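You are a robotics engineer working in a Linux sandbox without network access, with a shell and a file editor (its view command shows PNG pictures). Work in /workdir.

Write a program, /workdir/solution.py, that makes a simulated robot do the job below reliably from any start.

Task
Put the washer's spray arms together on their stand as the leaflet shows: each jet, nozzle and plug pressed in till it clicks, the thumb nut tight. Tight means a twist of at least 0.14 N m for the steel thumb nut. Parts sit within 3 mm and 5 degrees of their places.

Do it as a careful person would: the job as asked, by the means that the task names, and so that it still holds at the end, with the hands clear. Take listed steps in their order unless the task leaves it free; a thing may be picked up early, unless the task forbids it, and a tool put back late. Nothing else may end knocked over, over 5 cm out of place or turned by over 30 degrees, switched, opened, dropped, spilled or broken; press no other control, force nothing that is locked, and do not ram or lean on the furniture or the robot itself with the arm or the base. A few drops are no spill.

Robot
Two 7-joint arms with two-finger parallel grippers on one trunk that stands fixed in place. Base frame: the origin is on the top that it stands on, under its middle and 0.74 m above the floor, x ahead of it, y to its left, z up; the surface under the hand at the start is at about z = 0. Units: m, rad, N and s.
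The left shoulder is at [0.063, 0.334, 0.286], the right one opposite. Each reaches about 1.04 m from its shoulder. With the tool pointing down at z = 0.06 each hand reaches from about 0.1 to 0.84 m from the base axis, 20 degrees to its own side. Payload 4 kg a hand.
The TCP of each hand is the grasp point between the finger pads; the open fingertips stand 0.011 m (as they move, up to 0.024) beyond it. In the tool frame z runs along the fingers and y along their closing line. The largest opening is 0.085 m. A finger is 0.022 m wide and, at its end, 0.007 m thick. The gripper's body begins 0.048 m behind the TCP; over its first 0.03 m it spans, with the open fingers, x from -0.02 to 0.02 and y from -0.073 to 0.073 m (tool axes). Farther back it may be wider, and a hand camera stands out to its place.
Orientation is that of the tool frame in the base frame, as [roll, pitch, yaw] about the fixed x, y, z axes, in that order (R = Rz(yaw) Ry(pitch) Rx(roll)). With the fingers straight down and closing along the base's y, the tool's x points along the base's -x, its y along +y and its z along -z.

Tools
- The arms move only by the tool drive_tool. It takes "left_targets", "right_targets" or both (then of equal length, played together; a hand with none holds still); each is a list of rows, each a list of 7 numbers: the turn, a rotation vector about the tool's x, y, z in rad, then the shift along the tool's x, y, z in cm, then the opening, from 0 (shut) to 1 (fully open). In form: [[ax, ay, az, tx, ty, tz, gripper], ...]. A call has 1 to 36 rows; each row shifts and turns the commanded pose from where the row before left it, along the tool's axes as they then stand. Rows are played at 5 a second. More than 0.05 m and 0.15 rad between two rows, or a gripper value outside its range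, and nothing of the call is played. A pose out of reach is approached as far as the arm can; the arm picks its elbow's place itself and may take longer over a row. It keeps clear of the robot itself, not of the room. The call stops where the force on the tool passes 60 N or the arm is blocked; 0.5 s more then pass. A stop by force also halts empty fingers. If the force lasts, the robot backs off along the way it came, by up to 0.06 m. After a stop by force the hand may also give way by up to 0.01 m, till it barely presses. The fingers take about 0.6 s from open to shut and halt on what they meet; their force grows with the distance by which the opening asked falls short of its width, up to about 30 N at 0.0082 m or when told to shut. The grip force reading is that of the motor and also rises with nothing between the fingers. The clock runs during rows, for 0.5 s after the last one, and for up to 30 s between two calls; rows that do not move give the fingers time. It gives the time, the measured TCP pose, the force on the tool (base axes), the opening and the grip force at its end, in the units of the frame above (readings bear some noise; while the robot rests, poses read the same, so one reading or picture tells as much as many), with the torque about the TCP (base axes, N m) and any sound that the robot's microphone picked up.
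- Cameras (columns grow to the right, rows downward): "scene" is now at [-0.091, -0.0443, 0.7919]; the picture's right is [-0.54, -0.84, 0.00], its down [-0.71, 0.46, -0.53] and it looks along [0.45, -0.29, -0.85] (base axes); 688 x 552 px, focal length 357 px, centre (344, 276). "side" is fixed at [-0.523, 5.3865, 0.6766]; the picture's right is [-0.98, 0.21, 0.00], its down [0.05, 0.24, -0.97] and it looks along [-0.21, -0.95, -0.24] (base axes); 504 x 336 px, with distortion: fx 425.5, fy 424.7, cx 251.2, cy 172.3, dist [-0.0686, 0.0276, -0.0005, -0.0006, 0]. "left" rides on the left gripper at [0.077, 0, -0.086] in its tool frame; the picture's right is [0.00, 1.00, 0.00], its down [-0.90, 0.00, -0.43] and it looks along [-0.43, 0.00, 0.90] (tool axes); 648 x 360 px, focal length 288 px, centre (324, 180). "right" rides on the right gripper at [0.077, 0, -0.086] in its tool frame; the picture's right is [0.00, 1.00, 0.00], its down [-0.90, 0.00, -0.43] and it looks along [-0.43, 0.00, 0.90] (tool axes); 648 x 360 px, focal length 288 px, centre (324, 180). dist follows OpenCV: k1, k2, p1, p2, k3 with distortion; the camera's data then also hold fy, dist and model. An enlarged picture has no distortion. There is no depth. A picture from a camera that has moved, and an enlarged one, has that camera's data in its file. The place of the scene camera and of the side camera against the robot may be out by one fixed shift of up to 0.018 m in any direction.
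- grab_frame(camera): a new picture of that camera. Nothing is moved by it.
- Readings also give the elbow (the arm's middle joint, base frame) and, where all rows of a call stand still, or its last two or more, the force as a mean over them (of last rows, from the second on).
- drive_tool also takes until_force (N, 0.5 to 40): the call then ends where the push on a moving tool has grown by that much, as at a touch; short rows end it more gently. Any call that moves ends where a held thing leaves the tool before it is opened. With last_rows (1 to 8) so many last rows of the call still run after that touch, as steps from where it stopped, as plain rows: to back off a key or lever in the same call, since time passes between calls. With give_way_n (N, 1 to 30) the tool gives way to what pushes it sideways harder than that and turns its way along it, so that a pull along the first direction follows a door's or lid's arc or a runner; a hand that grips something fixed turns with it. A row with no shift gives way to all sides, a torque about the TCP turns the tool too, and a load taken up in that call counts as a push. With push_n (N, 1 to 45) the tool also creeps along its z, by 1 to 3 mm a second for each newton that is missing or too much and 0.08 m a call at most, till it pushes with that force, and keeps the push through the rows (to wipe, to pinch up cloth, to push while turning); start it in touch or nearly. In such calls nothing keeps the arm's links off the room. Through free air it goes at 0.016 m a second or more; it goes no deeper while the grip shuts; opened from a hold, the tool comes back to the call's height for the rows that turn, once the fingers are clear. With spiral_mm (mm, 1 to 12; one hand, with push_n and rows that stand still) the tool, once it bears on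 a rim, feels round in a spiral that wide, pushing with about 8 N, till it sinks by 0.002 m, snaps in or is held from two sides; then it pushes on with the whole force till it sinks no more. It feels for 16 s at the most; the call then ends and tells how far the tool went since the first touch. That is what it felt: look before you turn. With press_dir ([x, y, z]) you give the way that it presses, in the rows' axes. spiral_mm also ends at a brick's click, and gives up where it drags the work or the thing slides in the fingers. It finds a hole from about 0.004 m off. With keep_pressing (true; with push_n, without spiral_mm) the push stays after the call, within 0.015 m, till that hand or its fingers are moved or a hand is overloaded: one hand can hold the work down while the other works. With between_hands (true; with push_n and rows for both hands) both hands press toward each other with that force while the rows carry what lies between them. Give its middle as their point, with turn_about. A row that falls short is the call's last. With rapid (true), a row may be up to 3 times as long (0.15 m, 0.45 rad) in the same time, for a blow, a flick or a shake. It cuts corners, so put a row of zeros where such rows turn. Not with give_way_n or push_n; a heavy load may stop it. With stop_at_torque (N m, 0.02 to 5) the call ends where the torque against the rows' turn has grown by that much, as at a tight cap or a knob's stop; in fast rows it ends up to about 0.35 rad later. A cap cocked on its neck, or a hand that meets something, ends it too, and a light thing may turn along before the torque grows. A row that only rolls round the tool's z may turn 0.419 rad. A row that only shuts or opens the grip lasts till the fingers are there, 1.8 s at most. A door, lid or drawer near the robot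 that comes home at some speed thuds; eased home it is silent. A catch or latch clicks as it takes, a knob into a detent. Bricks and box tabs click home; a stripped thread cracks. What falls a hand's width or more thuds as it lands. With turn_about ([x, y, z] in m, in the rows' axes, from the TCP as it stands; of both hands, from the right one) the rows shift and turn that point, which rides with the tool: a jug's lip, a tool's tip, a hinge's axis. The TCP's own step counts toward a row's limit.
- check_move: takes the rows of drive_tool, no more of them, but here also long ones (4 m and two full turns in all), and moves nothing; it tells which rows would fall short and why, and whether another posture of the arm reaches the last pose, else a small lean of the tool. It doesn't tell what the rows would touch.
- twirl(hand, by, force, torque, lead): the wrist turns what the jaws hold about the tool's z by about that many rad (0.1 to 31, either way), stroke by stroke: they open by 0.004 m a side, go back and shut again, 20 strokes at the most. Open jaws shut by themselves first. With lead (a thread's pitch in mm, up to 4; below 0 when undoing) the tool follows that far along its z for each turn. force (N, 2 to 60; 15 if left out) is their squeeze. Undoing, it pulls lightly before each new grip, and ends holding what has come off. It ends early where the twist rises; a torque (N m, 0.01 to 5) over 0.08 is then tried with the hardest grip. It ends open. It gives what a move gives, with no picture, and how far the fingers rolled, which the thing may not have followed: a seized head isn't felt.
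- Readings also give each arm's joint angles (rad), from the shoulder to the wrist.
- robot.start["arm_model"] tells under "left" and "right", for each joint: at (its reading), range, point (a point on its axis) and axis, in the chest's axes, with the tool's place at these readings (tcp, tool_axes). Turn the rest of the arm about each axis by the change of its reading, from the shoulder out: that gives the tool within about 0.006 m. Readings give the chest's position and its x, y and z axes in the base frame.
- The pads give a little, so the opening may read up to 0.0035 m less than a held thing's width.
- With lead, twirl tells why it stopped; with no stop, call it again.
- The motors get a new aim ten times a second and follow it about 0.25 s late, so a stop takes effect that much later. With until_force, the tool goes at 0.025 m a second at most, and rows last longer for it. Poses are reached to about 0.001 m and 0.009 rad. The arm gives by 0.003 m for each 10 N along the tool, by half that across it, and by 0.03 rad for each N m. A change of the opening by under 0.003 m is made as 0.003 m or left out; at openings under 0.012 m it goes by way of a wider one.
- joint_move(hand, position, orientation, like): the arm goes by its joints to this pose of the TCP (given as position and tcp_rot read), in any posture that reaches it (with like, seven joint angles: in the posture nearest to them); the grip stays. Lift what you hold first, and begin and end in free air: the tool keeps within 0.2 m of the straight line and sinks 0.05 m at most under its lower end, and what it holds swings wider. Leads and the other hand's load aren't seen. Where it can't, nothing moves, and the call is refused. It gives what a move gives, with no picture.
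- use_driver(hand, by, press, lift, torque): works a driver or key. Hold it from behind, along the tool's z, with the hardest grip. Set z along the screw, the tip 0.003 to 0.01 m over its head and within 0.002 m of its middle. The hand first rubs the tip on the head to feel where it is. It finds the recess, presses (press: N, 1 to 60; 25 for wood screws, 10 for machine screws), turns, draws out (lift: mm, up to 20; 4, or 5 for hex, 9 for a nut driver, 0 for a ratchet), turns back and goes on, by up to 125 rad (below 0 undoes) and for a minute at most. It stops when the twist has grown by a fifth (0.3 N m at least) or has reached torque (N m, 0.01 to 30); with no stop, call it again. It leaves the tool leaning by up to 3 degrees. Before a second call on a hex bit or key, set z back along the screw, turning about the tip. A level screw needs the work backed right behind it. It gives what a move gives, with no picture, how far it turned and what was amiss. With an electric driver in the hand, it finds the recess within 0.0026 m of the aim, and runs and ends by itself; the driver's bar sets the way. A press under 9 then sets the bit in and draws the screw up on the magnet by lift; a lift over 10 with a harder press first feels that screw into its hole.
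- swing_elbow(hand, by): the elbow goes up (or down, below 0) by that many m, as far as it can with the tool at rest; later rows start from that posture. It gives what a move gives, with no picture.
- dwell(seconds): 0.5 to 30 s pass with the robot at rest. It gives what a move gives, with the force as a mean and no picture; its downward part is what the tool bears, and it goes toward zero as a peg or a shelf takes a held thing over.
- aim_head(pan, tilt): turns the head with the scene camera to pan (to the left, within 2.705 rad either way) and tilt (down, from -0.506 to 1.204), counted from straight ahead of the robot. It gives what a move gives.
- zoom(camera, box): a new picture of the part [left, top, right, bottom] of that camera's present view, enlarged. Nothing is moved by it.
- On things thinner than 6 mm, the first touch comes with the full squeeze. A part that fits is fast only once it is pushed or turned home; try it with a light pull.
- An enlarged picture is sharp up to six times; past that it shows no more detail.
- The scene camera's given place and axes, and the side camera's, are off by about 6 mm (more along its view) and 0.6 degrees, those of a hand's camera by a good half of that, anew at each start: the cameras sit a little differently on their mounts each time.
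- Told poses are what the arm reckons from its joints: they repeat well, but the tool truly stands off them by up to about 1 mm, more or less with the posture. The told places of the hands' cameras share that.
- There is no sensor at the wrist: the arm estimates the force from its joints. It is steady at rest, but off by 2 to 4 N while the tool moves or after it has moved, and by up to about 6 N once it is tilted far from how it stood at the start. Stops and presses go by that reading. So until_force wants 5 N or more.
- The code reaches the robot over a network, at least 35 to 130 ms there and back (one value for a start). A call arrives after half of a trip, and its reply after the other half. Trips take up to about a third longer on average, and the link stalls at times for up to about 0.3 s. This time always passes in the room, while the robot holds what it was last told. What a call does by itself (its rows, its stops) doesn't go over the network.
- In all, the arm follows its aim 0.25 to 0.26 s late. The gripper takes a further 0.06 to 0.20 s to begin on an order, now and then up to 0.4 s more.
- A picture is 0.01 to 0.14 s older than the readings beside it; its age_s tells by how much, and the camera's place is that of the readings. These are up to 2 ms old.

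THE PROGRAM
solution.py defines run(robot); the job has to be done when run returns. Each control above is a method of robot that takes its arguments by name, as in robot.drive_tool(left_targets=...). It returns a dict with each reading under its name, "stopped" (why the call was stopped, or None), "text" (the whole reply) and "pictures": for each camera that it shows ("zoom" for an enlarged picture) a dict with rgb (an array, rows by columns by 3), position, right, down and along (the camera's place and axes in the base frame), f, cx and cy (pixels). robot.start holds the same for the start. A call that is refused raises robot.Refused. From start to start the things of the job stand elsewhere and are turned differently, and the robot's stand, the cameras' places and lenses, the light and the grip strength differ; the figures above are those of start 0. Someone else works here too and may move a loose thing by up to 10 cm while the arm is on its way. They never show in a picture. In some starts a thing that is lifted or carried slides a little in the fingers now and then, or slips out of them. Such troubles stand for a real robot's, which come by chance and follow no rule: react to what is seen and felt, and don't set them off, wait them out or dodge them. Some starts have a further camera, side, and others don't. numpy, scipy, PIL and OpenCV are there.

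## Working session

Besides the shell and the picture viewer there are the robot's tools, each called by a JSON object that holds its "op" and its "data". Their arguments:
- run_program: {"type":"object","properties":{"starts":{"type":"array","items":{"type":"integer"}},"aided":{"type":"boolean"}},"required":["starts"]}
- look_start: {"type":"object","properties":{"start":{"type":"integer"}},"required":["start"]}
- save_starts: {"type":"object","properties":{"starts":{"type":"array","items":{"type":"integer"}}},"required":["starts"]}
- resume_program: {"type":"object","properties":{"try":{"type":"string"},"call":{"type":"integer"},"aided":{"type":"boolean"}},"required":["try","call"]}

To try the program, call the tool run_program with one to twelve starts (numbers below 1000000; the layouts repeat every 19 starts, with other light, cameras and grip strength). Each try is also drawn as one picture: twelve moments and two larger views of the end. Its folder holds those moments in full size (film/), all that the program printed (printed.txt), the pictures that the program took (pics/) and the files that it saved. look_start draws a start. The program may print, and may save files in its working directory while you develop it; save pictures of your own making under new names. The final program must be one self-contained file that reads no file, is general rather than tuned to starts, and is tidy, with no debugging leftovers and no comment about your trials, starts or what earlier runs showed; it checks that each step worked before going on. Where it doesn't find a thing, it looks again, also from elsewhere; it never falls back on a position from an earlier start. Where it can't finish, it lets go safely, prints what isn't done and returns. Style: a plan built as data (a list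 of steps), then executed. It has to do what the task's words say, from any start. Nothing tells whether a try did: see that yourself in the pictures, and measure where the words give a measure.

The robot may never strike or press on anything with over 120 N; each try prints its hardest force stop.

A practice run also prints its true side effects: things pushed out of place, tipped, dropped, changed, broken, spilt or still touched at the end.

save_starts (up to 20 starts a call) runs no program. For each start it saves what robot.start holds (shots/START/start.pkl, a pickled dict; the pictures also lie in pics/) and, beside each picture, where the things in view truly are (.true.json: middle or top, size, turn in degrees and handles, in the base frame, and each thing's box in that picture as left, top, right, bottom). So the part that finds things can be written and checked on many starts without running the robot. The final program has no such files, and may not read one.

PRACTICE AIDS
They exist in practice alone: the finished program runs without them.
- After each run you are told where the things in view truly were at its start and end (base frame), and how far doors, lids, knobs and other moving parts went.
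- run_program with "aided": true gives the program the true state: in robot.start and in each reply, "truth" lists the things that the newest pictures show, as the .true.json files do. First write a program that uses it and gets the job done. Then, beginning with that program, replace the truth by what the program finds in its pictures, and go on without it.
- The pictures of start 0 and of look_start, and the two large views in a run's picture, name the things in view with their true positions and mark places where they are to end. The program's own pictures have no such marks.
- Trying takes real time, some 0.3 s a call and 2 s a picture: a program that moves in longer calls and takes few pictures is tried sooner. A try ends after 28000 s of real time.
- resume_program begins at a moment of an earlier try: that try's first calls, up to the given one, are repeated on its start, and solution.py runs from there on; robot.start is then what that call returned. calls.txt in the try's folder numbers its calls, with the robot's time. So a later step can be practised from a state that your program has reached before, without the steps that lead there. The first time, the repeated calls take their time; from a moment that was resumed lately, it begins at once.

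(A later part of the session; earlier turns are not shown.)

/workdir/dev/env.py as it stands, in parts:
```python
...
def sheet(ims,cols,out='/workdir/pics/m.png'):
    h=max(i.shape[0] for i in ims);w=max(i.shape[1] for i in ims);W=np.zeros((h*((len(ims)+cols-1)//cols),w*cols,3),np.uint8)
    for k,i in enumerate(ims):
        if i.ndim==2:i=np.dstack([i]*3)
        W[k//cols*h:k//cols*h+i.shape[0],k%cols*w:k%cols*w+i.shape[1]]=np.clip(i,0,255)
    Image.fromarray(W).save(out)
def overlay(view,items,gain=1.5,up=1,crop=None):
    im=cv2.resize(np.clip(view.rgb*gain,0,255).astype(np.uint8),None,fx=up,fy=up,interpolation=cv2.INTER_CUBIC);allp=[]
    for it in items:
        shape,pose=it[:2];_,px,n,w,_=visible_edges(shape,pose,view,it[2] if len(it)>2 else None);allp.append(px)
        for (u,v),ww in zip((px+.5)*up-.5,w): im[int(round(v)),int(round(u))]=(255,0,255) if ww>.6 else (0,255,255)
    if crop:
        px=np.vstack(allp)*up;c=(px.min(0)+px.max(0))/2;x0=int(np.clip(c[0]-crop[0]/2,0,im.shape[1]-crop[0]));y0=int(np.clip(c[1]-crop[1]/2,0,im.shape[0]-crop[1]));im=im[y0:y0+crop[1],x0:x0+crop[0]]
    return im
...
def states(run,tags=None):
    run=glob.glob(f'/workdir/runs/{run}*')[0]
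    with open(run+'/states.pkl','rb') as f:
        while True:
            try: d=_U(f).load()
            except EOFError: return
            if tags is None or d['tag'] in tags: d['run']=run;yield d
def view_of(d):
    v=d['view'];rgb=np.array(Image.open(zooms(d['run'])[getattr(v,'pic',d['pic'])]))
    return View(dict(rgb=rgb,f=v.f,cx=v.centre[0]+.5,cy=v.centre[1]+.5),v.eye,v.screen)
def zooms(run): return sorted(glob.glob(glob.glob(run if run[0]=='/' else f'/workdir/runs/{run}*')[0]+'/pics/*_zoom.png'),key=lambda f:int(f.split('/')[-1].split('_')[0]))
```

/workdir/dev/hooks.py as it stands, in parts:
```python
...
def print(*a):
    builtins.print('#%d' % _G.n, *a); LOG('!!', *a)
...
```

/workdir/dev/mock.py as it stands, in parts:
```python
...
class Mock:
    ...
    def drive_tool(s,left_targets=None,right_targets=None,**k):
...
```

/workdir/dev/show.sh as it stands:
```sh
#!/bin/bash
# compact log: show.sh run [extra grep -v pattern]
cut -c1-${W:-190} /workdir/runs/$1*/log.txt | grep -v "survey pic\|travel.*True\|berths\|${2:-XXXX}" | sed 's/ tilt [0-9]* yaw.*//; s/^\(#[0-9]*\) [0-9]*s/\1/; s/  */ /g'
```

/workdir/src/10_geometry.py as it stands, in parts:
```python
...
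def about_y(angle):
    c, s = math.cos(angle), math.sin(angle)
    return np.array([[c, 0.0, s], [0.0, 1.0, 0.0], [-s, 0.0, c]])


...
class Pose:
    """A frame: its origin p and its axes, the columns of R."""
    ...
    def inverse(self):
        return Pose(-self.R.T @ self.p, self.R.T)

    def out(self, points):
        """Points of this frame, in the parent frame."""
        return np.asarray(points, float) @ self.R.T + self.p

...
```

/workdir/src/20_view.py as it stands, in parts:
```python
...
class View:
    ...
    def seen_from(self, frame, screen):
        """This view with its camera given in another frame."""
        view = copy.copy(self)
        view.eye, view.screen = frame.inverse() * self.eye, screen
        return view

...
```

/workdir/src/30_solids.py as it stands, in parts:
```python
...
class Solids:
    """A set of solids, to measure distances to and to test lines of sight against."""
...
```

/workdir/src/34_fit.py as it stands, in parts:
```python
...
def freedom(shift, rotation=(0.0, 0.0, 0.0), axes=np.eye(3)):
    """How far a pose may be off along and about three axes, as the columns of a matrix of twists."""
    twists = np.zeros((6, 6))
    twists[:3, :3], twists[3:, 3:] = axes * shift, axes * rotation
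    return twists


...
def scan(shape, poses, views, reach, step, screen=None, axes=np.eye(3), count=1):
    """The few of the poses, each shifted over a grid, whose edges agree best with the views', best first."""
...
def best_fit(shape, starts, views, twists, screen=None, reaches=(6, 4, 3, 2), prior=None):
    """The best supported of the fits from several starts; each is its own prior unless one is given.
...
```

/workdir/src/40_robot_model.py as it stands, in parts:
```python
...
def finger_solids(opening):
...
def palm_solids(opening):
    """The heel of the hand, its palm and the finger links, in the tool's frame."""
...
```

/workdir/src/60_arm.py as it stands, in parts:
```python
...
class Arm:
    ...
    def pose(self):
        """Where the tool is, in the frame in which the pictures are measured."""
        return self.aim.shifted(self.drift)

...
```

```bash
cd /workdir && W=420 dev/show.sh 030 "seat pic\|hold pic" | head -90
```

```text
#224 mount [-5.1 1.7 2.6] sup 0.97
#226 STEP blue jet [ 0. 90. 52.] real 23 cpu 6
#233 feel short 0.3 F [ 0. -0.9 0.1] w 28.4
#235 gripped blue jet (0.9,) cost 0.48 w 16.7
#236 REFUSED joint_move it found no way there; nothing moved
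#251 bear left give [ 1. -2.8 9.4] -0.1:0 0.7:0 1.0:1 1.9:2[2,-0] 2.2:3[2,-2] 3.0:5 4.2:6 4.6:8
#251 lowered height 6.0
#258 seated pic 7 sup 0.82 seen 1.00 size 1.4 height 9.3 tilt 0.4 true [-0.2 -1.3 5.5]
#279 bear left give [ 1.2 -2.8 9.5] 0.7:-0 1.4:0 2.7:1 2.7:1 3.7:1 4.7:2 4.7:3 4.8:5 5.3:7(0.5,1.3) 5.6:9(0.9,1.4) 6.0:11(1.0,1.9)[0,2] 6.2:12(1.2,2.0) 6.4:15(1.6,2.0) 6.4:16(1.9,2.0) 6.5:18(1.9,2.1) 6.6:20(2.0,2.2)[-1,2] 6.7:22(2.1,2.2)[-1,2] 6.8:24(2.1,2.3) 7.2:26(2.2,2.6) 7.3:28(2.3,2.7)
#283 seated pic 8 sup 0.87 seen 0.89 size -1.8 height 3.8 tilt 5.4 true [-1.2 1.7 3.5]
#283 !! the blue jet is not home
#286 seated pic 9 sup 0.89 seen 0.89 size -2.2 height 2.7 tilt 5.4 true [-1.2 1.7 3.5]
#295 >> drive_tool {} ['heard: snap']
#295 bear left give [ 1.2 -2.8 9.5] 0.3:1 0.4:2 0.4:4 0.5:6 0.5:9 0.5:10 0.7:12 4.4:10(-1.2,-1.0)[1,-2]
#297 seated pic 10 sup 0.85 seen 0.88 size -1.5 height -0.3 tilt 2.3 true [-1.2 0.7 0.5]
#297 STEP blue jet [ -0. -90. 52.] real 160 cpu 9
#305 feel short 0.7 F [-1.7 -0.3 0.8] w 28.8
#307 gripped blue jet None cost 0.00 w 16.7
#311 feel short 0.2 F [-1.2 -1.1 2.1] w 16.7
#313 laid down [130. 280. 8.4]
#324 feel short 0.6 F [-0.2 -1.1 1.9] w 28.8
#326 gripped blue jet (0.9,) cost 0.00 w 16.7
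#341 bear right give [ 0.8 -0.1 4.5] 0.5:0 1.3:1 1.7:2 2.6:4 3.2:5 4.1:6 4.5:7
#341 lowered height 6.0
#348 seated pic 14 sup 0.90 seen 0.82 size 0.2 height 6.6 tilt 0.9 true [-1.1 0.7 5.5]
#361 >> drive_tool {} ['heard: snap']
#361 bear right give [ 1.4 -1. 4.6] 0.8:-0 2.0:1 1.9:1 3.0:1 3.9:1 4.3:2[1,-2] 4.4:5(0.6,-0.6)[0,-2] 4.6:8[0,-2] 4.8:10(0.2,-0.8) 5.9:12(0.4,-1.1) 6.2:13(0.3,-0.9) 9.2:9
#363 seated pic 15 sup 0.89 seen 1.00 size 0.0 height 1.0 tilt 1.9 true [-1.1 0.7 0.5]
#363 STEP orange jet [ 0. 122. 52.] real 284 cpu 20
#373 feel short 0.5 F [-1.5 0.1 0.9] w 27.3
#375 gripped orange jet None cost 0.24 w 16.7
#379 feel short 0.3 F [-1.1 -0.6 2. ] w 16.7
#381 laid down [-70. 200. 8.4]
#390 feel short 0.5 F [-0.9 -0.9 0.2] w 29.7
#392 gripped orange jet (0.9,) cost 0.00 w 16.7
#393 REFUSED joint_move it found no way there; nothing moved
#410 bear left give [ 0.7 -2.6 8.9] 0.3:1 0.8:1 1.2:1 1.5:2 2.7:3 3.2:5 4.4:7
#410 lowered height 5.9
#416 seated pic 20 sup 0.79 seen 1.00 size -1.4 height 5.8 tilt 0.8 true [-1.2 0.7 5.5]
#427 >> drive_tool {} ['heard: snap']
#427 bear left give [ 1. -2.6 8.9] 0.4:0 1.3:1 1.3:2 1.4:5 1.4:6(1.0,-0.4) 1.8:7(0.6,-0.9) 2.2:9(0.4,-0.9) 2.8:10(0.9,-0.4)[-1,2] 3.4:13(1.1,0.2) 7.3:10
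#429 seated pic 21 sup 0.91 seen 0.88 size -1.2 height 0.6 tilt 1.9 true [-1.2 0.7 0.5]
#429 STEP orange jet [ -0. -122. 52.] real 452 cpu 29
#436 feel short 0.1 F [-1.3 -0.7 2.2] w 36.7
#438 gripped orange jet None cost 0.96 w 24.9
#442 feel short 1.5 F [-2. 0.4 4. ] w 24.9
#444 laid down [-110. 200. 8.4]
#471 feel short 0.2 F [-0.5 -0.6 2.3] w 28.8
#473 gripped orange jet (0.9,) cost 1.00 w 16.7
#475 REFUSED joint_move it found no way there; nothing moved
#488 bear right give [ 0.5 -0.7 4.4] 1.3:1 1.2:1 2.0:0 2.4:2 3.4:3[3,-2] 4.2:5
#488 lowered height 6.6
#495 seated pic 27 sup 0.90 seen 0.79 size 0.1 height 10.5 tilt 1.6 true [-1.1 0.7 9.5]
#512 >> drive_tool {} ['heard: snap']
#512 bear right give [ 1.4 -1.1 4.8] 0.9:-0 0.8:0 1.9:0 3.2:0 4.1:0 4.0:0 4.6:0(0.1,-1.0) 5.0:1(0.1,-1.1) 5.9:3(0.1,-0.8) 6.4:3[2,1] 7.7:3(0.0,-1.0) 8.3:6(0.3,-0.8) 8.6:7 9.5:10(0.5,-1.0) 9.8:10(0.5,-0.9) 13.5:6(0.0,-0.8)
#514 seated pic 28 sup 0.89 seen 1.00 size 0.2 height 1.2 tilt 1.0 true [-1.1 0.7 0.5]
#514 STEP black end plug [ -0. 154. 52.] real 596 cpu 47
#523 feel short 0.9 F [ 0.5 -0.6 0. ] w 29.9
#525 gripped black end plug (0.9,) cost 0.31 w 18.0
#539 bear right give [ 0.4 -0.3 4.1] 1.0:-0 1.5:1 1.7:1 2.2:2 3.0:4 3.8:6 4.9:6
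#539 lowered height 6.0
#545 seated pic 31 sup 0.86 seen 0.87 size -0.8 height 6.5 tilt 0.3 true [-1.3 0.7 6. ]
#563 bear right give [0.9 0.2 4. ] 1.2:-0 2.3:0 2.2:0 2.9:1 3.0:3 3.1:4 3.8:7(0.8,1.3) 4.2:8(0.5,1.3) 5.0:10(1.6,2.3)[1,2] 5.4:14(1.9,2.6)[1,2] 5.9:16(1.7,2.5)[1,3] 6.3:18(1.8,2.8)[2,2] 6.7:21(2.1,3.0) 7.5:22(2.0,3.1) 8.0:25(2.1,3.0) 8.4:26(2.1,3.1) 8.5:28(2.1,3.3)
#567 seated pic 32 sup 0.83 seen 0.90 size -1.2 height 4.6 tilt 3.7 true [-1.3 -0.3 5. ]
#567 !! the black end plug is not home
#570 seated pic 33 sup 0.85 seen 0.89 size -1.3 height 4.6 tilt 3.6 true [-1.3 -0.3 5. ]
#586 bear right give [0.9 0.2 4. ] 0.7:1 0.7:1 1.8:1(-0.9,0.4) 1.9:4 2.0:6 2.1:8(-0.3,0.8) 3.4:10(0.2,1.4) 4.5:11(0.3,1.8) 4.8:12(0.3,2.2) 5.0:14(0.4,2.3)[1,3] 5.4:17(0.4,2.7) 5.9:20(0.4,3.1)[-0,2] 6.1:22(0.4,3.2) 6.2:25(0.5,3.3) 6.5:30(0.7,3.2)
#590 seated pic 34 sup 0.83 seen 0.90 size -1.0 height 4.7 tilt 2.0 true [-2.3 -0.3 4. ]
#590 !! the black end plug is not home
#593 seated pic 35 sup 0.83 seen 0.90 size -1.2 height 4.2 tilt 1.9 true [-2.3 -0.3 4. ]
#610 bear right give [0.9 0.2 4. ] 0.9:-1 2.1:-1 2.8:-0 2.8:-0 2.8:2 3.0:6 3.5:8(0.6,0.9)[1,2] 4.5:10(0.7,1.8)[1,2] 4.8:11(1.0,2.4)[1,3] 5.4:14(1.1,2.6)[0,2] 5.7:17(1.3,2.7) 6.1:19(1.7,2.8) 6.4:21(1.6,2.9) 6.7:24(1.7,3.2) 7.1:26(1.7,3.3) 7.4:30(1.5,3.4)
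#612 >> drive_tool {} ['heard: snap']
#614 seated pic 36 sup 0.86 seen 0.90 size -0.5 height 0.4 tilt 0.9 true [-2.3 -0.3 -0. ]
#614 STEP black end plug [ 0. -154. 52.] real 726 cpu 50
#623 feel short 1.1 F [-1.4 -0.8 0.5] w 29.9
#625 gripped black end plug (0.78,) cost 1.48 w 18.0
#641 bear right give [ 0.8 -0.1 5. ] 0.7:0 0.7:0 0.9:2 0.9:5 1.0:8
#652 bear right give [ 0.8 -0.1 5. ] 0.2:0 0.9:1 1.0:3 1.0:7
#666 bear right give [ 0.8 -0.1 5. ] 0.9:0 0.9:0 1.7:1 2.2:2 3.3:4 4.1:5 4.3:6
#666 lowered height 6.2
#673 seated pic 42 sup 0.13 seen 1.00 size 0.4 height 1.9 tilt 0.3 true [-1.1 -6.3 5. ]
#673 !! the black end plug is not in its place
#837 !! no black end plug is to be seen
#992 !! no black end plug is to be seen
#1147 !! no black end plug is to be seen
#1302 !! no black end plug is to be seen
#1304 END real 2515 cpu 647
```

```bash
cd /workdir && W=200 dev/show.sh 030 | sed -n '/^#614 STEP/,/^#673 !!/p'; python3 - <<'P'
exec(open('dev/env.py').read())
ims=[]
for d in states('030',['hold','seat','seated']):
    if 625<d['n']<680 or d['n'] in (545,567):
        v=view_of(d);r=d['result']
        if d['tag']=='hold': items=[(d['arm'].held.kind.shape,d['arm'].pose*r.pose)];continue
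        if d['tag']=='seat':
            if d['n'] in(545,567,673): continue
            bar=[t for t in d['bench'].fitted if t.kind.form=='bar'][-1];items.append((bar.kind.shape,r.pose*d['seat'].pose.inverse()*bar.pose))
        else: items=[(d['seat'].kind.shape,r[0].pose)]
        ims.append(overlay(v,items));print(d['n'],d['tag'])
sheet(ims[:6],2)
P
```

```text
#614 STEP black end plug [ 0. -154. 52.] real 726 cpu 50
#623 feel short 1.1 F [-1.4 -0.8 0.5] w 29.9
#625 gripped black end plug (0.78,) cost 1.48 w 18.0
#630 hold pic 38 sup 0.67 seen 1.00 size 1.2 moved [-1.6 0.1 1.9] [-0.2 3.3 0.2] true [-1.2 -1.7 1. ]
#630 seat pic 38 sup 0.81 seen 0.15 size -0.3 shift [ 1.4 -0.9 -0.7] yaw 0.51
#633 hold pic 39 sup 0.68 seen 1.00 size 0.3 moved [-0.5 0. 0.5] [ 0. -0.5 -0. ] true [-0.8 -2.6 1.3]
#633 seat pic 39 sup 0.64 seen 0.21 size -0.2 shift [ 1.2 -0.7 -0.8] yaw 0.55
#641 bear right give [ 0.8 -0.1 5. ] 0.7:0 0.7:0 0.9:2 0.9:5 1.0:8
#645 hold pic 40 sup 0.68 seen 1.00 size 0.1 moved [-0.1 -0. 0.2] [ 0.1 -0.2 -0.1] true [-1. -2.6 0.6]
#645 seat pic 40 sup 0.79 seen 0.17 size -0.2 shift [ 1.3 -0.7 -0.6] yaw 0.51
#652 bear right give [ 0.8 -0.1 5. ] 0.2:0 0.9:1 1.0:3 1.0:7
#656 hold pic 41 sup 0.65 seen 1.00 size 0.0 moved [-0.2 0. 0. ] [-0.1 -0.4 0.1] true [-1.6 -3.3 1.1]
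#656 seat pic 41 sup 0.68 seen 0.19 size -0.3 shift [ 1.5 -0.8 -0.7] yaw 0.48
#666 bear right give [ 0.8 -0.1 5. ] 0.9:0 0.9:0 1.7:1 2.2:2 3.3:4 4.1:5 4.3:6
#666 lowered height 6.2
#673 seat pic 42 sup 0.86 seen 0.06 size 0.1 shift [ 1.2 -0.6 -0.2] yaw 0.43
#673 seated pic 42 sup 0.13 seen 1.00 size 0.4 height 1.9 tilt 0.3 true [-1.1 -6.3 5. ]
#673 !! the black end plug is not in its place
545 seated
567 seated
630 seat
633 seat
645 seat
656 seat
673 seated
```

View /workdir/pics/m.png

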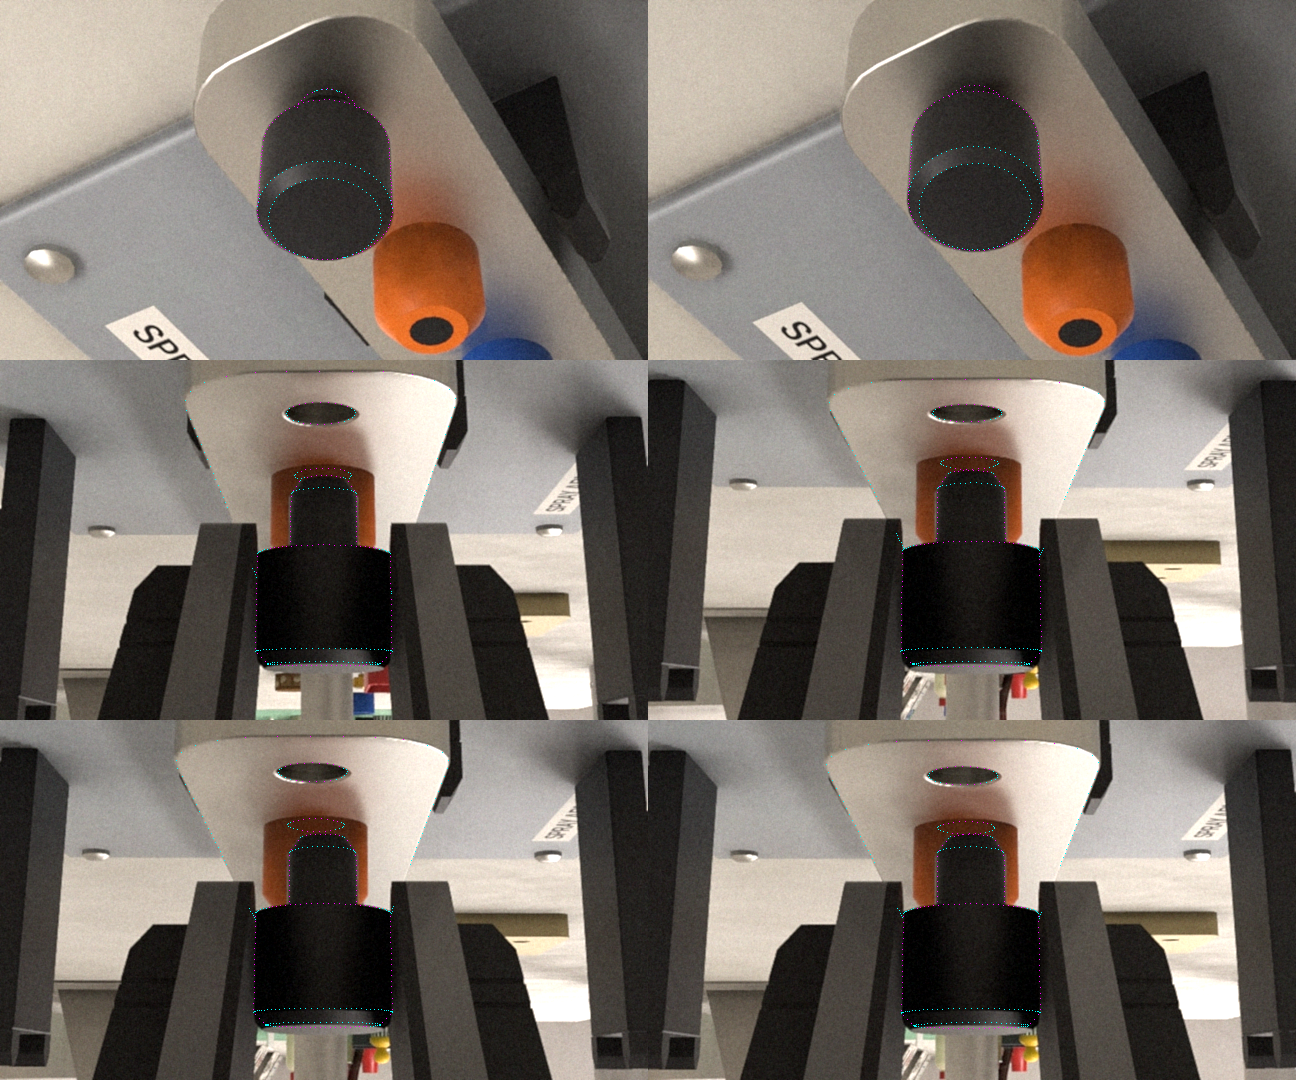

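```bash
cd /workdir && grep -h "hold pic" runs/030*/log.txt | cut -c1-150; python3 - <<'P'
exec(open('dev/env.py').read())
for d in states('030',['hold']):
    if d['n']==630: break
arm=d['arm'];v=view_of(d);held=arm.held;r=d['result']
print([t for t in d['truth'] if 'plug' in t['name']])
own = v.seen_from(arm.pose, Solids(finger_solids(arm.width) + palm_solids(arm.width)))
ims=[]
c=Pose(held.middle)
for pitch in np.linspace(-.6,.6,9):
    p=c*Pose(R=about_y(pitch))*c.inverse()*held.pose
    st=scan(held.kind.shape,[p],[own],(.008,0,.008),.0008,count=3)
    f=best_fit(held.kind.shape,st,[own],freedom((0.002, 0.0004, 0.002), (0.01, 0.01, 0.01)))
    print('%.2f'%pitch,'sup %.3f'%f.support,f.state[-1].round(1),((f.pose.out((0,0,.002))-held.pose.out((0,0,.002)))*1000).round(1),(arm.pose*f.pose).out((0,0,.002))*1000)
    ims.append(overlay(own,[(held.kind.shape,f.pose)],gain=3,up=2,crop=(400,480)))
sheet(ims[::2]+[overlay(own,[],gain=3,up=2)[210:690,440:840]],3)
P
```

```text
#240 471s   hold pic 6 sup 0.73 seen 0.87 size -0.3 moved [ 0.1 -0.3 -0.8] [ 1.2 -1.4 -0.9] true [-0.2 -0.2 -1.2] tilt 2 yaw 51.0
#331 591s   hold pic 13 sup 0.65 seen 0.89 size 0.3 moved [-0.6  0.1  0.4] [-0.2 -0.7  0.2] true [-1.6  1.3  0.5] tilt 1 yaw -122.0
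#397 708s   hold pic 18 sup 0.63 seen 0.87 size -0.3 moved [ 0.5  0.1 -0.5] [ 0.1 -0.3 -0. ] true [-0.1 -0.8 -1.9] tilt 0 yaw 12.0
#400 710s   hold pic 19 sup 0.65 seen 0.87 size -0.1 moved [-0.  -0.  -0.2] [ 0.  -0.2 -0. ] true [-0.1 -1.5 -1.2] tilt 0 yaw 12.0
#479 884s   hold pic 26 sup 0.66 seen 0.88 size 0.1 moved [0.1 0.1 0.2] [-0.3 -0.3  0.2] true [-0.7 -0.4  0.9] tilt 1 yaw 110.0
#529 944s   hold pic 30 sup 0.58 seen 1.00 size 0.2 moved [-0.  -0.2  0.4] [ 0.4 -0.7 -0.3] true [-2.  -1.2  0. ] tilt 0 yaw 59.0
#630 1057s   hold pic 38 sup 0.67 seen 1.00 size 1.2 moved [-1.6  0.1  1.9] [-0.2  3.3  0.2] true [-1.2 -1.7  1. ] tilt 0 yaw -89.0
#633 1058s   hold pic 39 sup 0.68 seen 1.00 size 0.3 moved [-0.5  0.   0.5] [ 0.  -0.5 -0. ] true [-0.8 -2.6  1.3] tilt 3 yaw -89.0
#645 1067s   hold pic 40 sup 0.68 seen 1.00 size 0.1 moved [-0.1 -0.   0.2] [ 0.1 -0.2 -0.1] true [-1.  -2.6  0.6] tilt 2 yaw -89.0
#656 1076s   hold pic 41 sup 0.65 seen 1.00 size 0.0 moved [-0.2  0.   0. ] [-0.1 -0.4  0.1] true [-1.6 -3.3  1.1] tilt 2 yaw -89.0
[{'name': 'black end plug', 'centre': [0.373, -0.296, 0.054], 'size': [0.018, 0.018, 0.024], 'yaw': 58.0, 'tilt': 0, 'foot_top_z': [0.042, 0.066]}, {'name': 'black end plug', 'centre': [0.375, -0.603, 0.073], 'size': [0.018, 0.018, 0.024], 'yaw': -89.0, 'tilt': 0, 'foot_top_z': [0.061, 0.085]}]
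-0.60 sup 0.244 -0.2 [ 3.3 -0.4  1.6] [ 376.721 -605.147   68.673]
-0.45 sup 0.350 0.8 [-0.4  0.   3.3] [ 376.326 -601.397   70.135]
-0.30 sup 0.391 0.1 [-2.8  0.1  6.1] [ 376.22  -597.69    69.849]
-0.15 sup 0.471 -0.4 [-3.6  0.1  4.2] [ 376.206 -598.439   71.762]
0.00 sup 0.640 -0.1 [-3.   0.1  3.9] [ 376.199 -599.128   71.542]
0.15 sup 0.572 0.8 [-2.1  0.1  2.9] [ 376.194 -600.431   71.65 ]
0.30 sup 0.509 -0.3 [-1.9  0.1  2.5] [ 376.197 -600.878   71.742]
0.45 sup 0.477 -0.4 [-1.9  0.1  1.6] [ 376.274 -601.469   72.402]
0.60 sup 0.358 0.4 [-0.6  0.1  3.6] [ 376.188 -600.998   70.032]
```

View /workdir/pics/m.png

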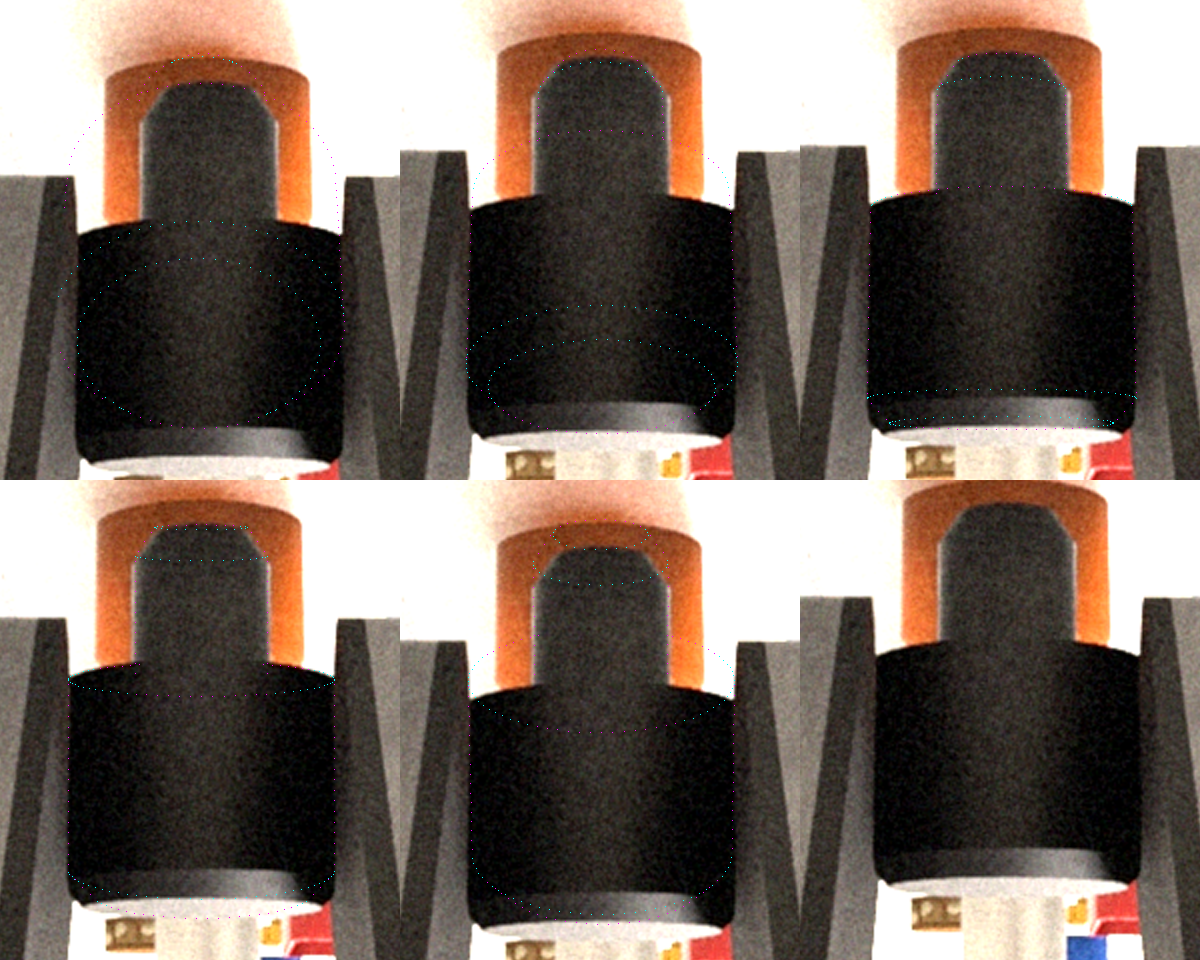

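```bash
cd /workdir && grep -h "seated pic" runs/030*/log.txt | sed 's/.*height/height/' | cut -c1-150 | tr '\n' ';'; sed -n 664,674p runs/030*/calls.txt; grep -A12 "^#666.*lowered" runs/030*/log.txt | cut -c1-140; python3 - <<'P'
exec(open('dev/env.py').read())
z=zooms('030');print(z[41:44])
sheet([np.array(Image.open(f))*1.3 for f in z[41:43]],2)
P
```

```text
height 9.3 tilt 0.4 true [-0.2 -1.3  5.5] tilt 0 yaw 52.0;height 3.8 tilt 5.4 true [-1.2  1.7  3.5] tilt 5 yaw 53.0;height 2.7 tilt 5.4 true [-1.2  1.7  3.5] tilt 5 yaw 53.0;height -0.3 tilt 2.3 true [-1.2  0.7  0.5] tilt 2 yaw 53.0;height 6.6 tilt 0.9 true [-1.1  0.7  5.5] tilt 1 yaw -122.0;height 1.0 tilt 1.9 true [-1.1  0.7  0.5] tilt 2 yaw -122.0;height 5.8 tilt 0.8 true [-1.2  0.7  5.5] tilt 0 yaw 12.0;height 0.6 tilt 1.9 true [-1.2  0.7  0.5] tilt 1 yaw 12.0;height 10.5 tilt 1.6 true [-1.1  0.7  9.5] tilt 1 yaw 110.0;height 1.2 tilt 1.0 true [-1.1  0.7  0.5] tilt 1 yaw 110.0;height 6.5 tilt 0.3 true [-1.3  0.7  6. ] tilt 1 yaw 59.0;height 4.6 tilt 3.7 true [-1.3 -0.3  5. ] tilt 3 yaw 58.0;height 4.6 tilt 3.6 true [-1.3 -0.3  5. ] tilt 3 yaw 58.0;height 4.7 tilt 2.0 true [-2.3 -0.3  4. ] tilt 2 yaw 58.0;height 4.2 tilt 1.9 true [-2.3 -0.3  4. ] tilt 2 yaw 58.0;height 0.4 tilt 0.9 true [-2.3 -0.3 -0. ] tilt 0 yaw 58.0;height 1.9 tilt 0.3 true [-1.1 -6.3  5. ] tilt 41 yaw -85.0;664 1082.7 s drive_tool
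665 1083.5 s drive_tool
666 1084.3 s drive_tool
667 1085.8 s drive_tool
668 1086.6 s drive_tool
669 1087.7 s drive_tool
670 1090.9 s joint_move
671 1092.0 s joint_move
672 1092.1 s check_move
673 1092.2 s zoom
674 1095.8 s joint_move
#666 1084s  lowered height 6.2
#671 1092s  travel right True [ 375.1 -603.7  122.3] yaw -90 lean 0 0.2s
#673 1092s   seat pic 42 sup 0.86 seen 0.06 size 0.1 shift [ 1.2 -0.6 -0.2] yaw 0.43
#673 1092s   seated pic 42 sup 0.13 seen 1.00 size 0.4 height 1.9 tilt 0.3 true [-1.1 -6.3  5. ] tilt 41 yaw -85.0
#673 1092s !! the black end plug is not in its place
#674 1096s  travel right True [ 378.7 -745.8  316.6] yaw -112 lean 15 0.1s
#676 1096s   survey pic 44 1.1s loose 8 boards 2 
#676 1096s   survey pic 44 1.6s loose 8 boards 2 
#677 1111s  travel right True [ 420.9 -262.1  316.6] yaw 158 lean 15 0.2s
#679 1111s   survey pic 46 2.7s loose 8 boards 2 
#679 1111s   survey pic 46 1.6s loose 8 boards 2 
#680 1118s  travel right True [ 187.5 -145.4  316.6] yaw 158 lean 15 0.1s
#682 1118s   survey pic 48 1.0s loose 8 boards 2 
['/workdir/runs/030_start0/pics/712_zoom.png', '/workdir/runs/030_start0/pics/729_zoom.png', '/workdir/runs/030_start0/pics/731_zoom.png']
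```

View /workdir/pics/m.png

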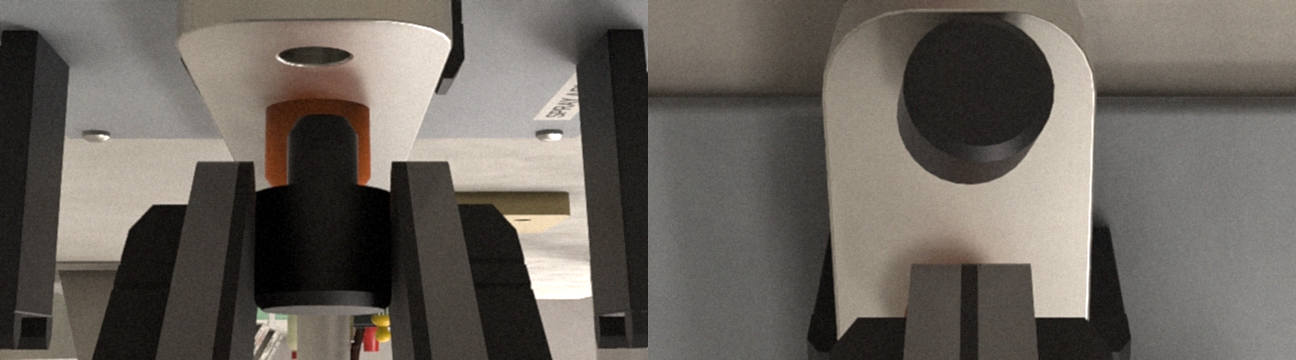

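```bash
cd /workdir && cat > solution.py <<'P'
import numpy as np, pickle
from scipy.spatial.transform import Rotation
np.set_printoptions(precision=1,suppress=True)
def run(robot):
    s=robot.start
    rot=lambda r:Rotation.from_euler('xyz',r['right_tcp_rot']).as_matrix()
    R=rot(s); p0=np.array(s['right_position']); f0=np.array(s['right_force']); z=0
    def go(d,g=0.,n=1):
        r=robot.drive_tool(right_targets=[[0,0,0,*map(float,R.T@np.array([-.08*(d<0)*0,0,-d])*.1),g]]+[[0,0,0,0,0,0,g]]*n)
        ex=[l for l in r['text'].split('\n') if 'heard' in l or 'stop' in l]
        return '%.1f:%.1f'%((p0[2]-r['right_position'][2])*1000,r['right_force'][2]-f0[2])+(str(ex) if ex else '')
    for n in (5,7,9,11):
        print('in ',' '.join(go(1) for k in range(n)))
        print('out',' '.join(go(-1) for k in range(n+1)));go(1)
P
```

```text
(no output)
```

{"op": "resume_program", "data": {"try": "030_start0", "call": 334, "aided": true}}

```text
start 0: the program ran to its end; ended at 672 s after 72 calls; force stops 0; side effects: arm jet is still touched; picture: runs/031_start0/film.png
truly, at the start (base frame, m): bearing ring middle [0.367, 0.009, 0.005], turned -168.0 degrees; wide wash arm middle [0.34, -0.239, 0.012], turned 12.0 degrees; spacer sleeve middle [0.504, -0.488, 0.011], turned 62.0 degrees; narrow rinse arm middle [0.13, -0.498, 0.008], turned 141.0 degrees; brass bush middle [0.397, -0.88, 0.004], turned -20.0 degrees; steel thumb nut middle [0.605, -0.815, 0.008], turned 159.0 degrees; red rinse nozzle middle [0.3, -0.622, 0.007], turned -102.0 degrees; red rinse nozzle middle [0.419, -0.417, 0.013], turned 101.0 degrees; red rinse nozzle middle [0.364, -0.627, 0.007], turned -66.0 degrees; red rinse nozzle middle [0.202, -0.824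, 0.007], turned 100.0 degrees; blue wash jet middle [0.469, -0.112, 0.009], turned -151.0 degrees; blue wash jet middle [0.355, -0.381, 0.015], turned -18.0 degrees; blue wash jet middle [0.511, 0.023, 0.009], turned -102.0 degrees; blue wash jet middle [0.517, -0.112, 0.009], turned -55.0 degrees; orange wash jet middle [0.158, -0.127, 0.009], turned -36.0 degrees; orange wash jet middle [0.202, -0.346, 0.009], turned 114.0 degrees
truly, at the end (base frame, m): wide wash arm middle [0.374, -0.449, 0.049], turned -90.0 degrees; spacer sleeve middle [0.504, -0.488, 0.011], turned 62.0 degrees; narrow rinse arm middle [0.13, -0.498, 0.008], turned 141.0 degrees; steel thumb nut middle [0.605, -0.815, 0.008], turned 159.0 degrees; red rinse nozzle middle [0.3, -0.622, 0.007], turned -102.0 degrees; red rinse nozzle middle [0.202, -0.824, 0.007], turned 100.0 degrees; blue wash jet middle [0.374, -0.359, 0.055], turned 42.0 degrees; blue wash jet middle [0.374, -0.394, 0.056], turned -49.0 degrees; blue wash jet middle [0.374, -0.539, 0.065], turned -118.0 degrees; blue wash jet middle [0.374, -0.504, 0.058], turned -62.0 degrees; orange wash jet middle [0.158, -0.127, 0.009], turned -36.0 degrees; orange wash jet middle [0.202, -0.346, 0.009], turned 114.0 degrees; black end plug middle [0.575, -0.102, 0.009], turned 74.0 degrees; black end plug middle [0.583, -0.233, 0.009], turned -23.0 degrees; leaflet middle [0.641, -0.496, 0.133], turned -90.0 degrees; nozzle board middle [0.289, -0.805, 0.007], turned -90.0 degrees
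in  0.5:-0.6 1.2:0.2 1.7:1.3 2.2:2.2 3.0:3.3
out 3.0:2.6 3.0:-0.2 1.5:-1.0 0.4:-1.0 -0.8:-0.5 -1.8:-1.0
in  0.8:-1.6 1.3:-0.3 1.8:1.2 2.2:1.8 2.9:2.7 3.4:4.0 4.6:5.5
out 4.6:3.7 4.5:0.9 4.2:-1.8 2.9:-2.2 2.0:-2.1 0.9:-2.1 -0.6:-1.5 -0.8:-1.7
in  1.4:-2.0 1.8:-1.7 2.7:-1.3 3.9:-1.6 3.9:-0.3 4.1:2.5 4.3:4.7 4.8:6.3 5.3:8.1
out 5.3:5.2 5.2:3.1 5.2:0.5 4.9:-2.2 4.4:-2.6 2.7:-3.0 2.3:-3.4 0.7:-4.1 0.2:-4.5 -0.8:-4.8
in  0.9:-4.3 1.8:-4.4 2.9:-3.9 4.0:-3.6 4.3:-2.4 4.5:0.7 4.5:3.3 4.7:4.8 5.3:6.8 5.5:7.3 6.0:8.9
out 6.0:7.8 6.0:5.6 6.0:3.5 5.9:1.6 5.9:-1.2 5.2:-3.3 4.1:-3.0 2.9:-4.4 2.0:-4.1 1.2:-4.1 0.0:-3.9 -1.3:-2.9
```

```bash
cd /workdir && cat > solution.py <<'P'
import numpy as np, pickle
from scipy.spatial.transform import Rotation
np.set_printoptions(precision=1,suppress=True)
def run(robot):
    s=robot.start
    rot=lambda r:Rotation.from_euler('xyz',r['right_tcp_rot']).as_matrix()
    R=rot(s); p0=np.array(s['right_position']); f0=np.array(s['right_force']); z=0
    def go(d,g=0.,n=1):
        r=robot.drive_tool(right_targets=[[0,0,0,*map(float,R.T@np.array([0,0,-d])*.1),g]]+[[0,0,0,0,0,0,g]]*n)
        ex=[l for l in r['text'].split('\n') if 'heard' in l or 'stop' in l]
        return '%.1f:%.1f'%((p0[2]-r['right_position'][2])*1000,r['right_force'][2]-f0[2])+(str(ex) if ex else '')
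    def see():
        r=robot.zoom(camera='right',box=[270,190,378,250])
        return [(t['centre'],t['tilt']) for t in r['truth'] if 'blue' in t['name'] and abs(t['centre'][1]+.54)<.012 or 'wash arm' in t['name']]
    print(see())
    for n in (4,5,6,7):
        print('in ',' '.join(go(1) for k in range(n)),see())
        print('open',go(0,.28),see(),go(0,.28,10),see())
        print('shut',go(-n,.28),go(0,0),go(-2),go(2),see())
P
```

```text
(no output)
```

{"op": "resume_program", "data": {"try": "030_start0", "call": 334, "aided": true}}

```text
start 0: the program ran to its end; ended at 658 s after 63 calls; force stops 0; side effects: arm jet is still touched; picture: runs/032_start0/film.png
truly, at the start (base frame, m): bearing ring middle [0.367, 0.009, 0.005], turned -168.0 degrees; wide wash arm middle [0.34, -0.239, 0.012], turned 12.0 degrees; spacer sleeve middle [0.504, -0.488, 0.011], turned 62.0 degrees; narrow rinse arm middle [0.13, -0.498, 0.008], turned 141.0 degrees; brass bush middle [0.397, -0.88, 0.004], turned -20.0 degrees; steel thumb nut middle [0.605, -0.815, 0.008], turned 159.0 degrees; red rinse nozzle middle [0.3, -0.622, 0.007], turned -102.0 degrees; red rinse nozzle middle [0.419, -0.417, 0.013], turned 101.0 degrees; red rinse nozzle middle [0.364, -0.627, 0.007], turned -66.0 degrees; red rinse nozzle middle [0.202, -0.824, 0.007], turned 100.0 degrees; blue wash jet middle [0.469, -0.112, 0.009], turned -151.0 degrees; blue wash jet middle [0.355, -0.381, 0.015], turned -18.0 degrees; blue wash jet middle [0.511, 0.023, 0.009], turned -102.0 degrees; blue wash jet middle [0.517, -0.112, 0.009], turned -55.0 degrees; orange wash jet middle [0.158, -0.127, 0.009], turned -36.0 degrees; orange wash jet middle [0.202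, -0.346, 0.009], turned 114.0 degrees
truly, at the end (base frame, m): wide wash arm middle [0.374, -0.449, 0.046], turned -90.0 degrees; spacer sleeve middle [0.504, -0.488, 0.011], turned 62.0 degrees; narrow rinse arm middle [0.13, -0.498, 0.008], turned 141.0 degrees; steel thumb nut middle [0.605, -0.815, 0.008], turned 159.0 degrees; red rinse nozzle middle [0.3, -0.622, 0.007], turned -102.0 degrees; red rinse nozzle middle [0.202, -0.824, 0.007], turned 100.0 degrees; blue wash jet middle [0.373, -0.359, 0.055], turned 42.0 degrees; blue wash jet middle [0.374, -0.394, 0.055], turned -48.0 degrees; blue wash jet middle [0.375, -0.538, 0.059], turned -122.0 degrees; blue wash jet middle [0.375, -0.504, 0.054], turned -62.0 degrees; orange wash jet middle [0.158, -0.127, 0.009], turned -36.0 degrees; orange wash jet middle [0.202, -0.346, 0.009], turned 114.0 degrees; black end plug middle [0.575, -0.102, 0.009], turned 74.0 degrees; black end plug middle [0.583, -0.233, 0.009], turned -23.0 degrees; leaflet middle [0.641, -0.496, 0.133], turned -90.0 degrees; nozzle board middle [0.289, -0.805, 0.007], turned -90.0 degrees
[([0.374, -0.449, 0.046], 0), ([0.374, -0.538, 0.065], 1)]
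in  0.7:-0.2 1.2:1.7 1.6:2.4 2.0:3.2 [([0.374, -0.449, 0.046], 0), ([0.374, -0.539, 0.063], 3)]
open 3.6:0.1 [([0.374, -0.449, 0.046], 0), ([0.374, -0.539, 0.064], 3)] 3.5:0.0 [([0.374, -0.449, 0.046], 0), ([0.374, -0.539, 0.064], 3)]
shut -0.9:-1.6 -0.7:-1.8 -3.0:-2.0 -0.6:-1.1 [([0.374, -0.449, 0.046], 0), ([0.374, -0.539, 0.064], 3)]
in  -0.2:0.3 0.6:1.6 1.5:3.3 1.9:4.8 2.0:5.3 [([0.374, -0.449, 0.046], 0), ([0.374, -0.539, 0.061], 2)]
open 2.1:-0.1 [([0.374, -0.449, 0.046], 0), ([0.374, -0.539, 0.064], 3)] 2.0:0.0 [([0.374, -0.449, 0.046], 0), ([0.374, -0.539, 0.064], 3)]
shut -1.0:-1.1 -1.2:-0.1 -2.1:-0.4 -0.8:0.2 [([0.374, -0.449, 0.046], 0), ([0.374, -0.539, 0.064], 3)]
in  -0.3:1.7 0.4:2.5 1.2:4.2 1.6:4.7 2.7:5.7 3.1:7.3 [([0.374, -0.449, 0.046], 0), ([0.374, -0.539, 0.06], 3)]
open 3.2:0.0 [([0.374, -0.449, 0.046], 0), ([0.374, -0.539, 0.06], 3)] 3.1:0.2 [([0.374, -0.449, 0.046], 0), ([0.374, -0.539, 0.06], 3)]
shut -0.4:0.1 -0.2:-0.3 -1.8:-2.7 -0.6:-0.9 [([0.374, -0.45, 0.046], 0), ([0.374, -0.539, 0.06], 3)]
in  -0.4:1.4 -0.3:4.3 -0.2:6.2 -0.1:6.2 0.3:8.3 1.1:10.4 1.3:11.1 [([0.374, -0.45, 0.046], 0), ([0.374, -0.539, 0.059], 3)]
open 1.4:-1.1 [([0.374, -0.45, 0.046], 0), ([0.374, -0.539, 0.059], 3)] 1.3:-1.0 [([0.374, -0.45, 0.046], 0), ([0.374, -0.539, 0.059], 3)]
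shut -1.0:-1.0 -4.2:7.3 -4.3:4.6 -4.2:8.6 [([0.374, -0.449, 0.046], 0), ([0.375, -0.538, 0.059], 5)]
```

```bash
cd /workdir; ls -d runs/01[5-9]* runs/02[0-2]*; for d in runs/01[7-9]*; do echo $d $(stat -c '%y' $d/solution.py $d/log.txt $d/film.png | cut -c12-19) $(grep END $d/log.txt); done; nproc; grep -h "STEP" runs/030*/log.txt | cut -c1-100; grep -c . runs/030*/calls.txt
```

```text
runs/015_start0
runs/016_start0
runs/017_start0
runs/018_start0
runs/018_start8
runs/019_start0
runs/019_start8
runs/020_start0
runs/021_start0
runs/022_start0
runs/017_start0 17:47:47 00:00:00
runs/018_start0 18:16:48 18:19:12 00:00:00 #56 129s END real 142 cpu 52
runs/018_start8 18:16:47 18:18:33 00:00:00 #47 87s END real 104 cpu 45
runs/019_start0 18:22:12 18:26:19 00:00:00 #73 187s END real 245 cpu 95
runs/019_start8 18:22:12 18:24:26 00:00:00 #46 95s END real 132 cpu 49
2
#226 442s STEP blue jet [ 0. 90. 52.] real 23 cpu 6
#297 524s STEP blue jet [ -0. -90.  52.] real 160 cpu 9
#363 620s STEP orange jet [  0. 122.  52.] real 284 cpu 20
#429 735s STEP orange jet [  -0. -122.   52.] real 452 cpu 29
#514 918s STEP black end plug [ -0. 154.  52.] real 596 cpu 47
#614 1024s STEP black end plug [   0. -154.   52.] real 726 cpu 50
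1304stat: cannot statx 'runs/017_start0/log.txt': No such file or directory
grep: runs/017_start0/log.txt: No such file or directory
```

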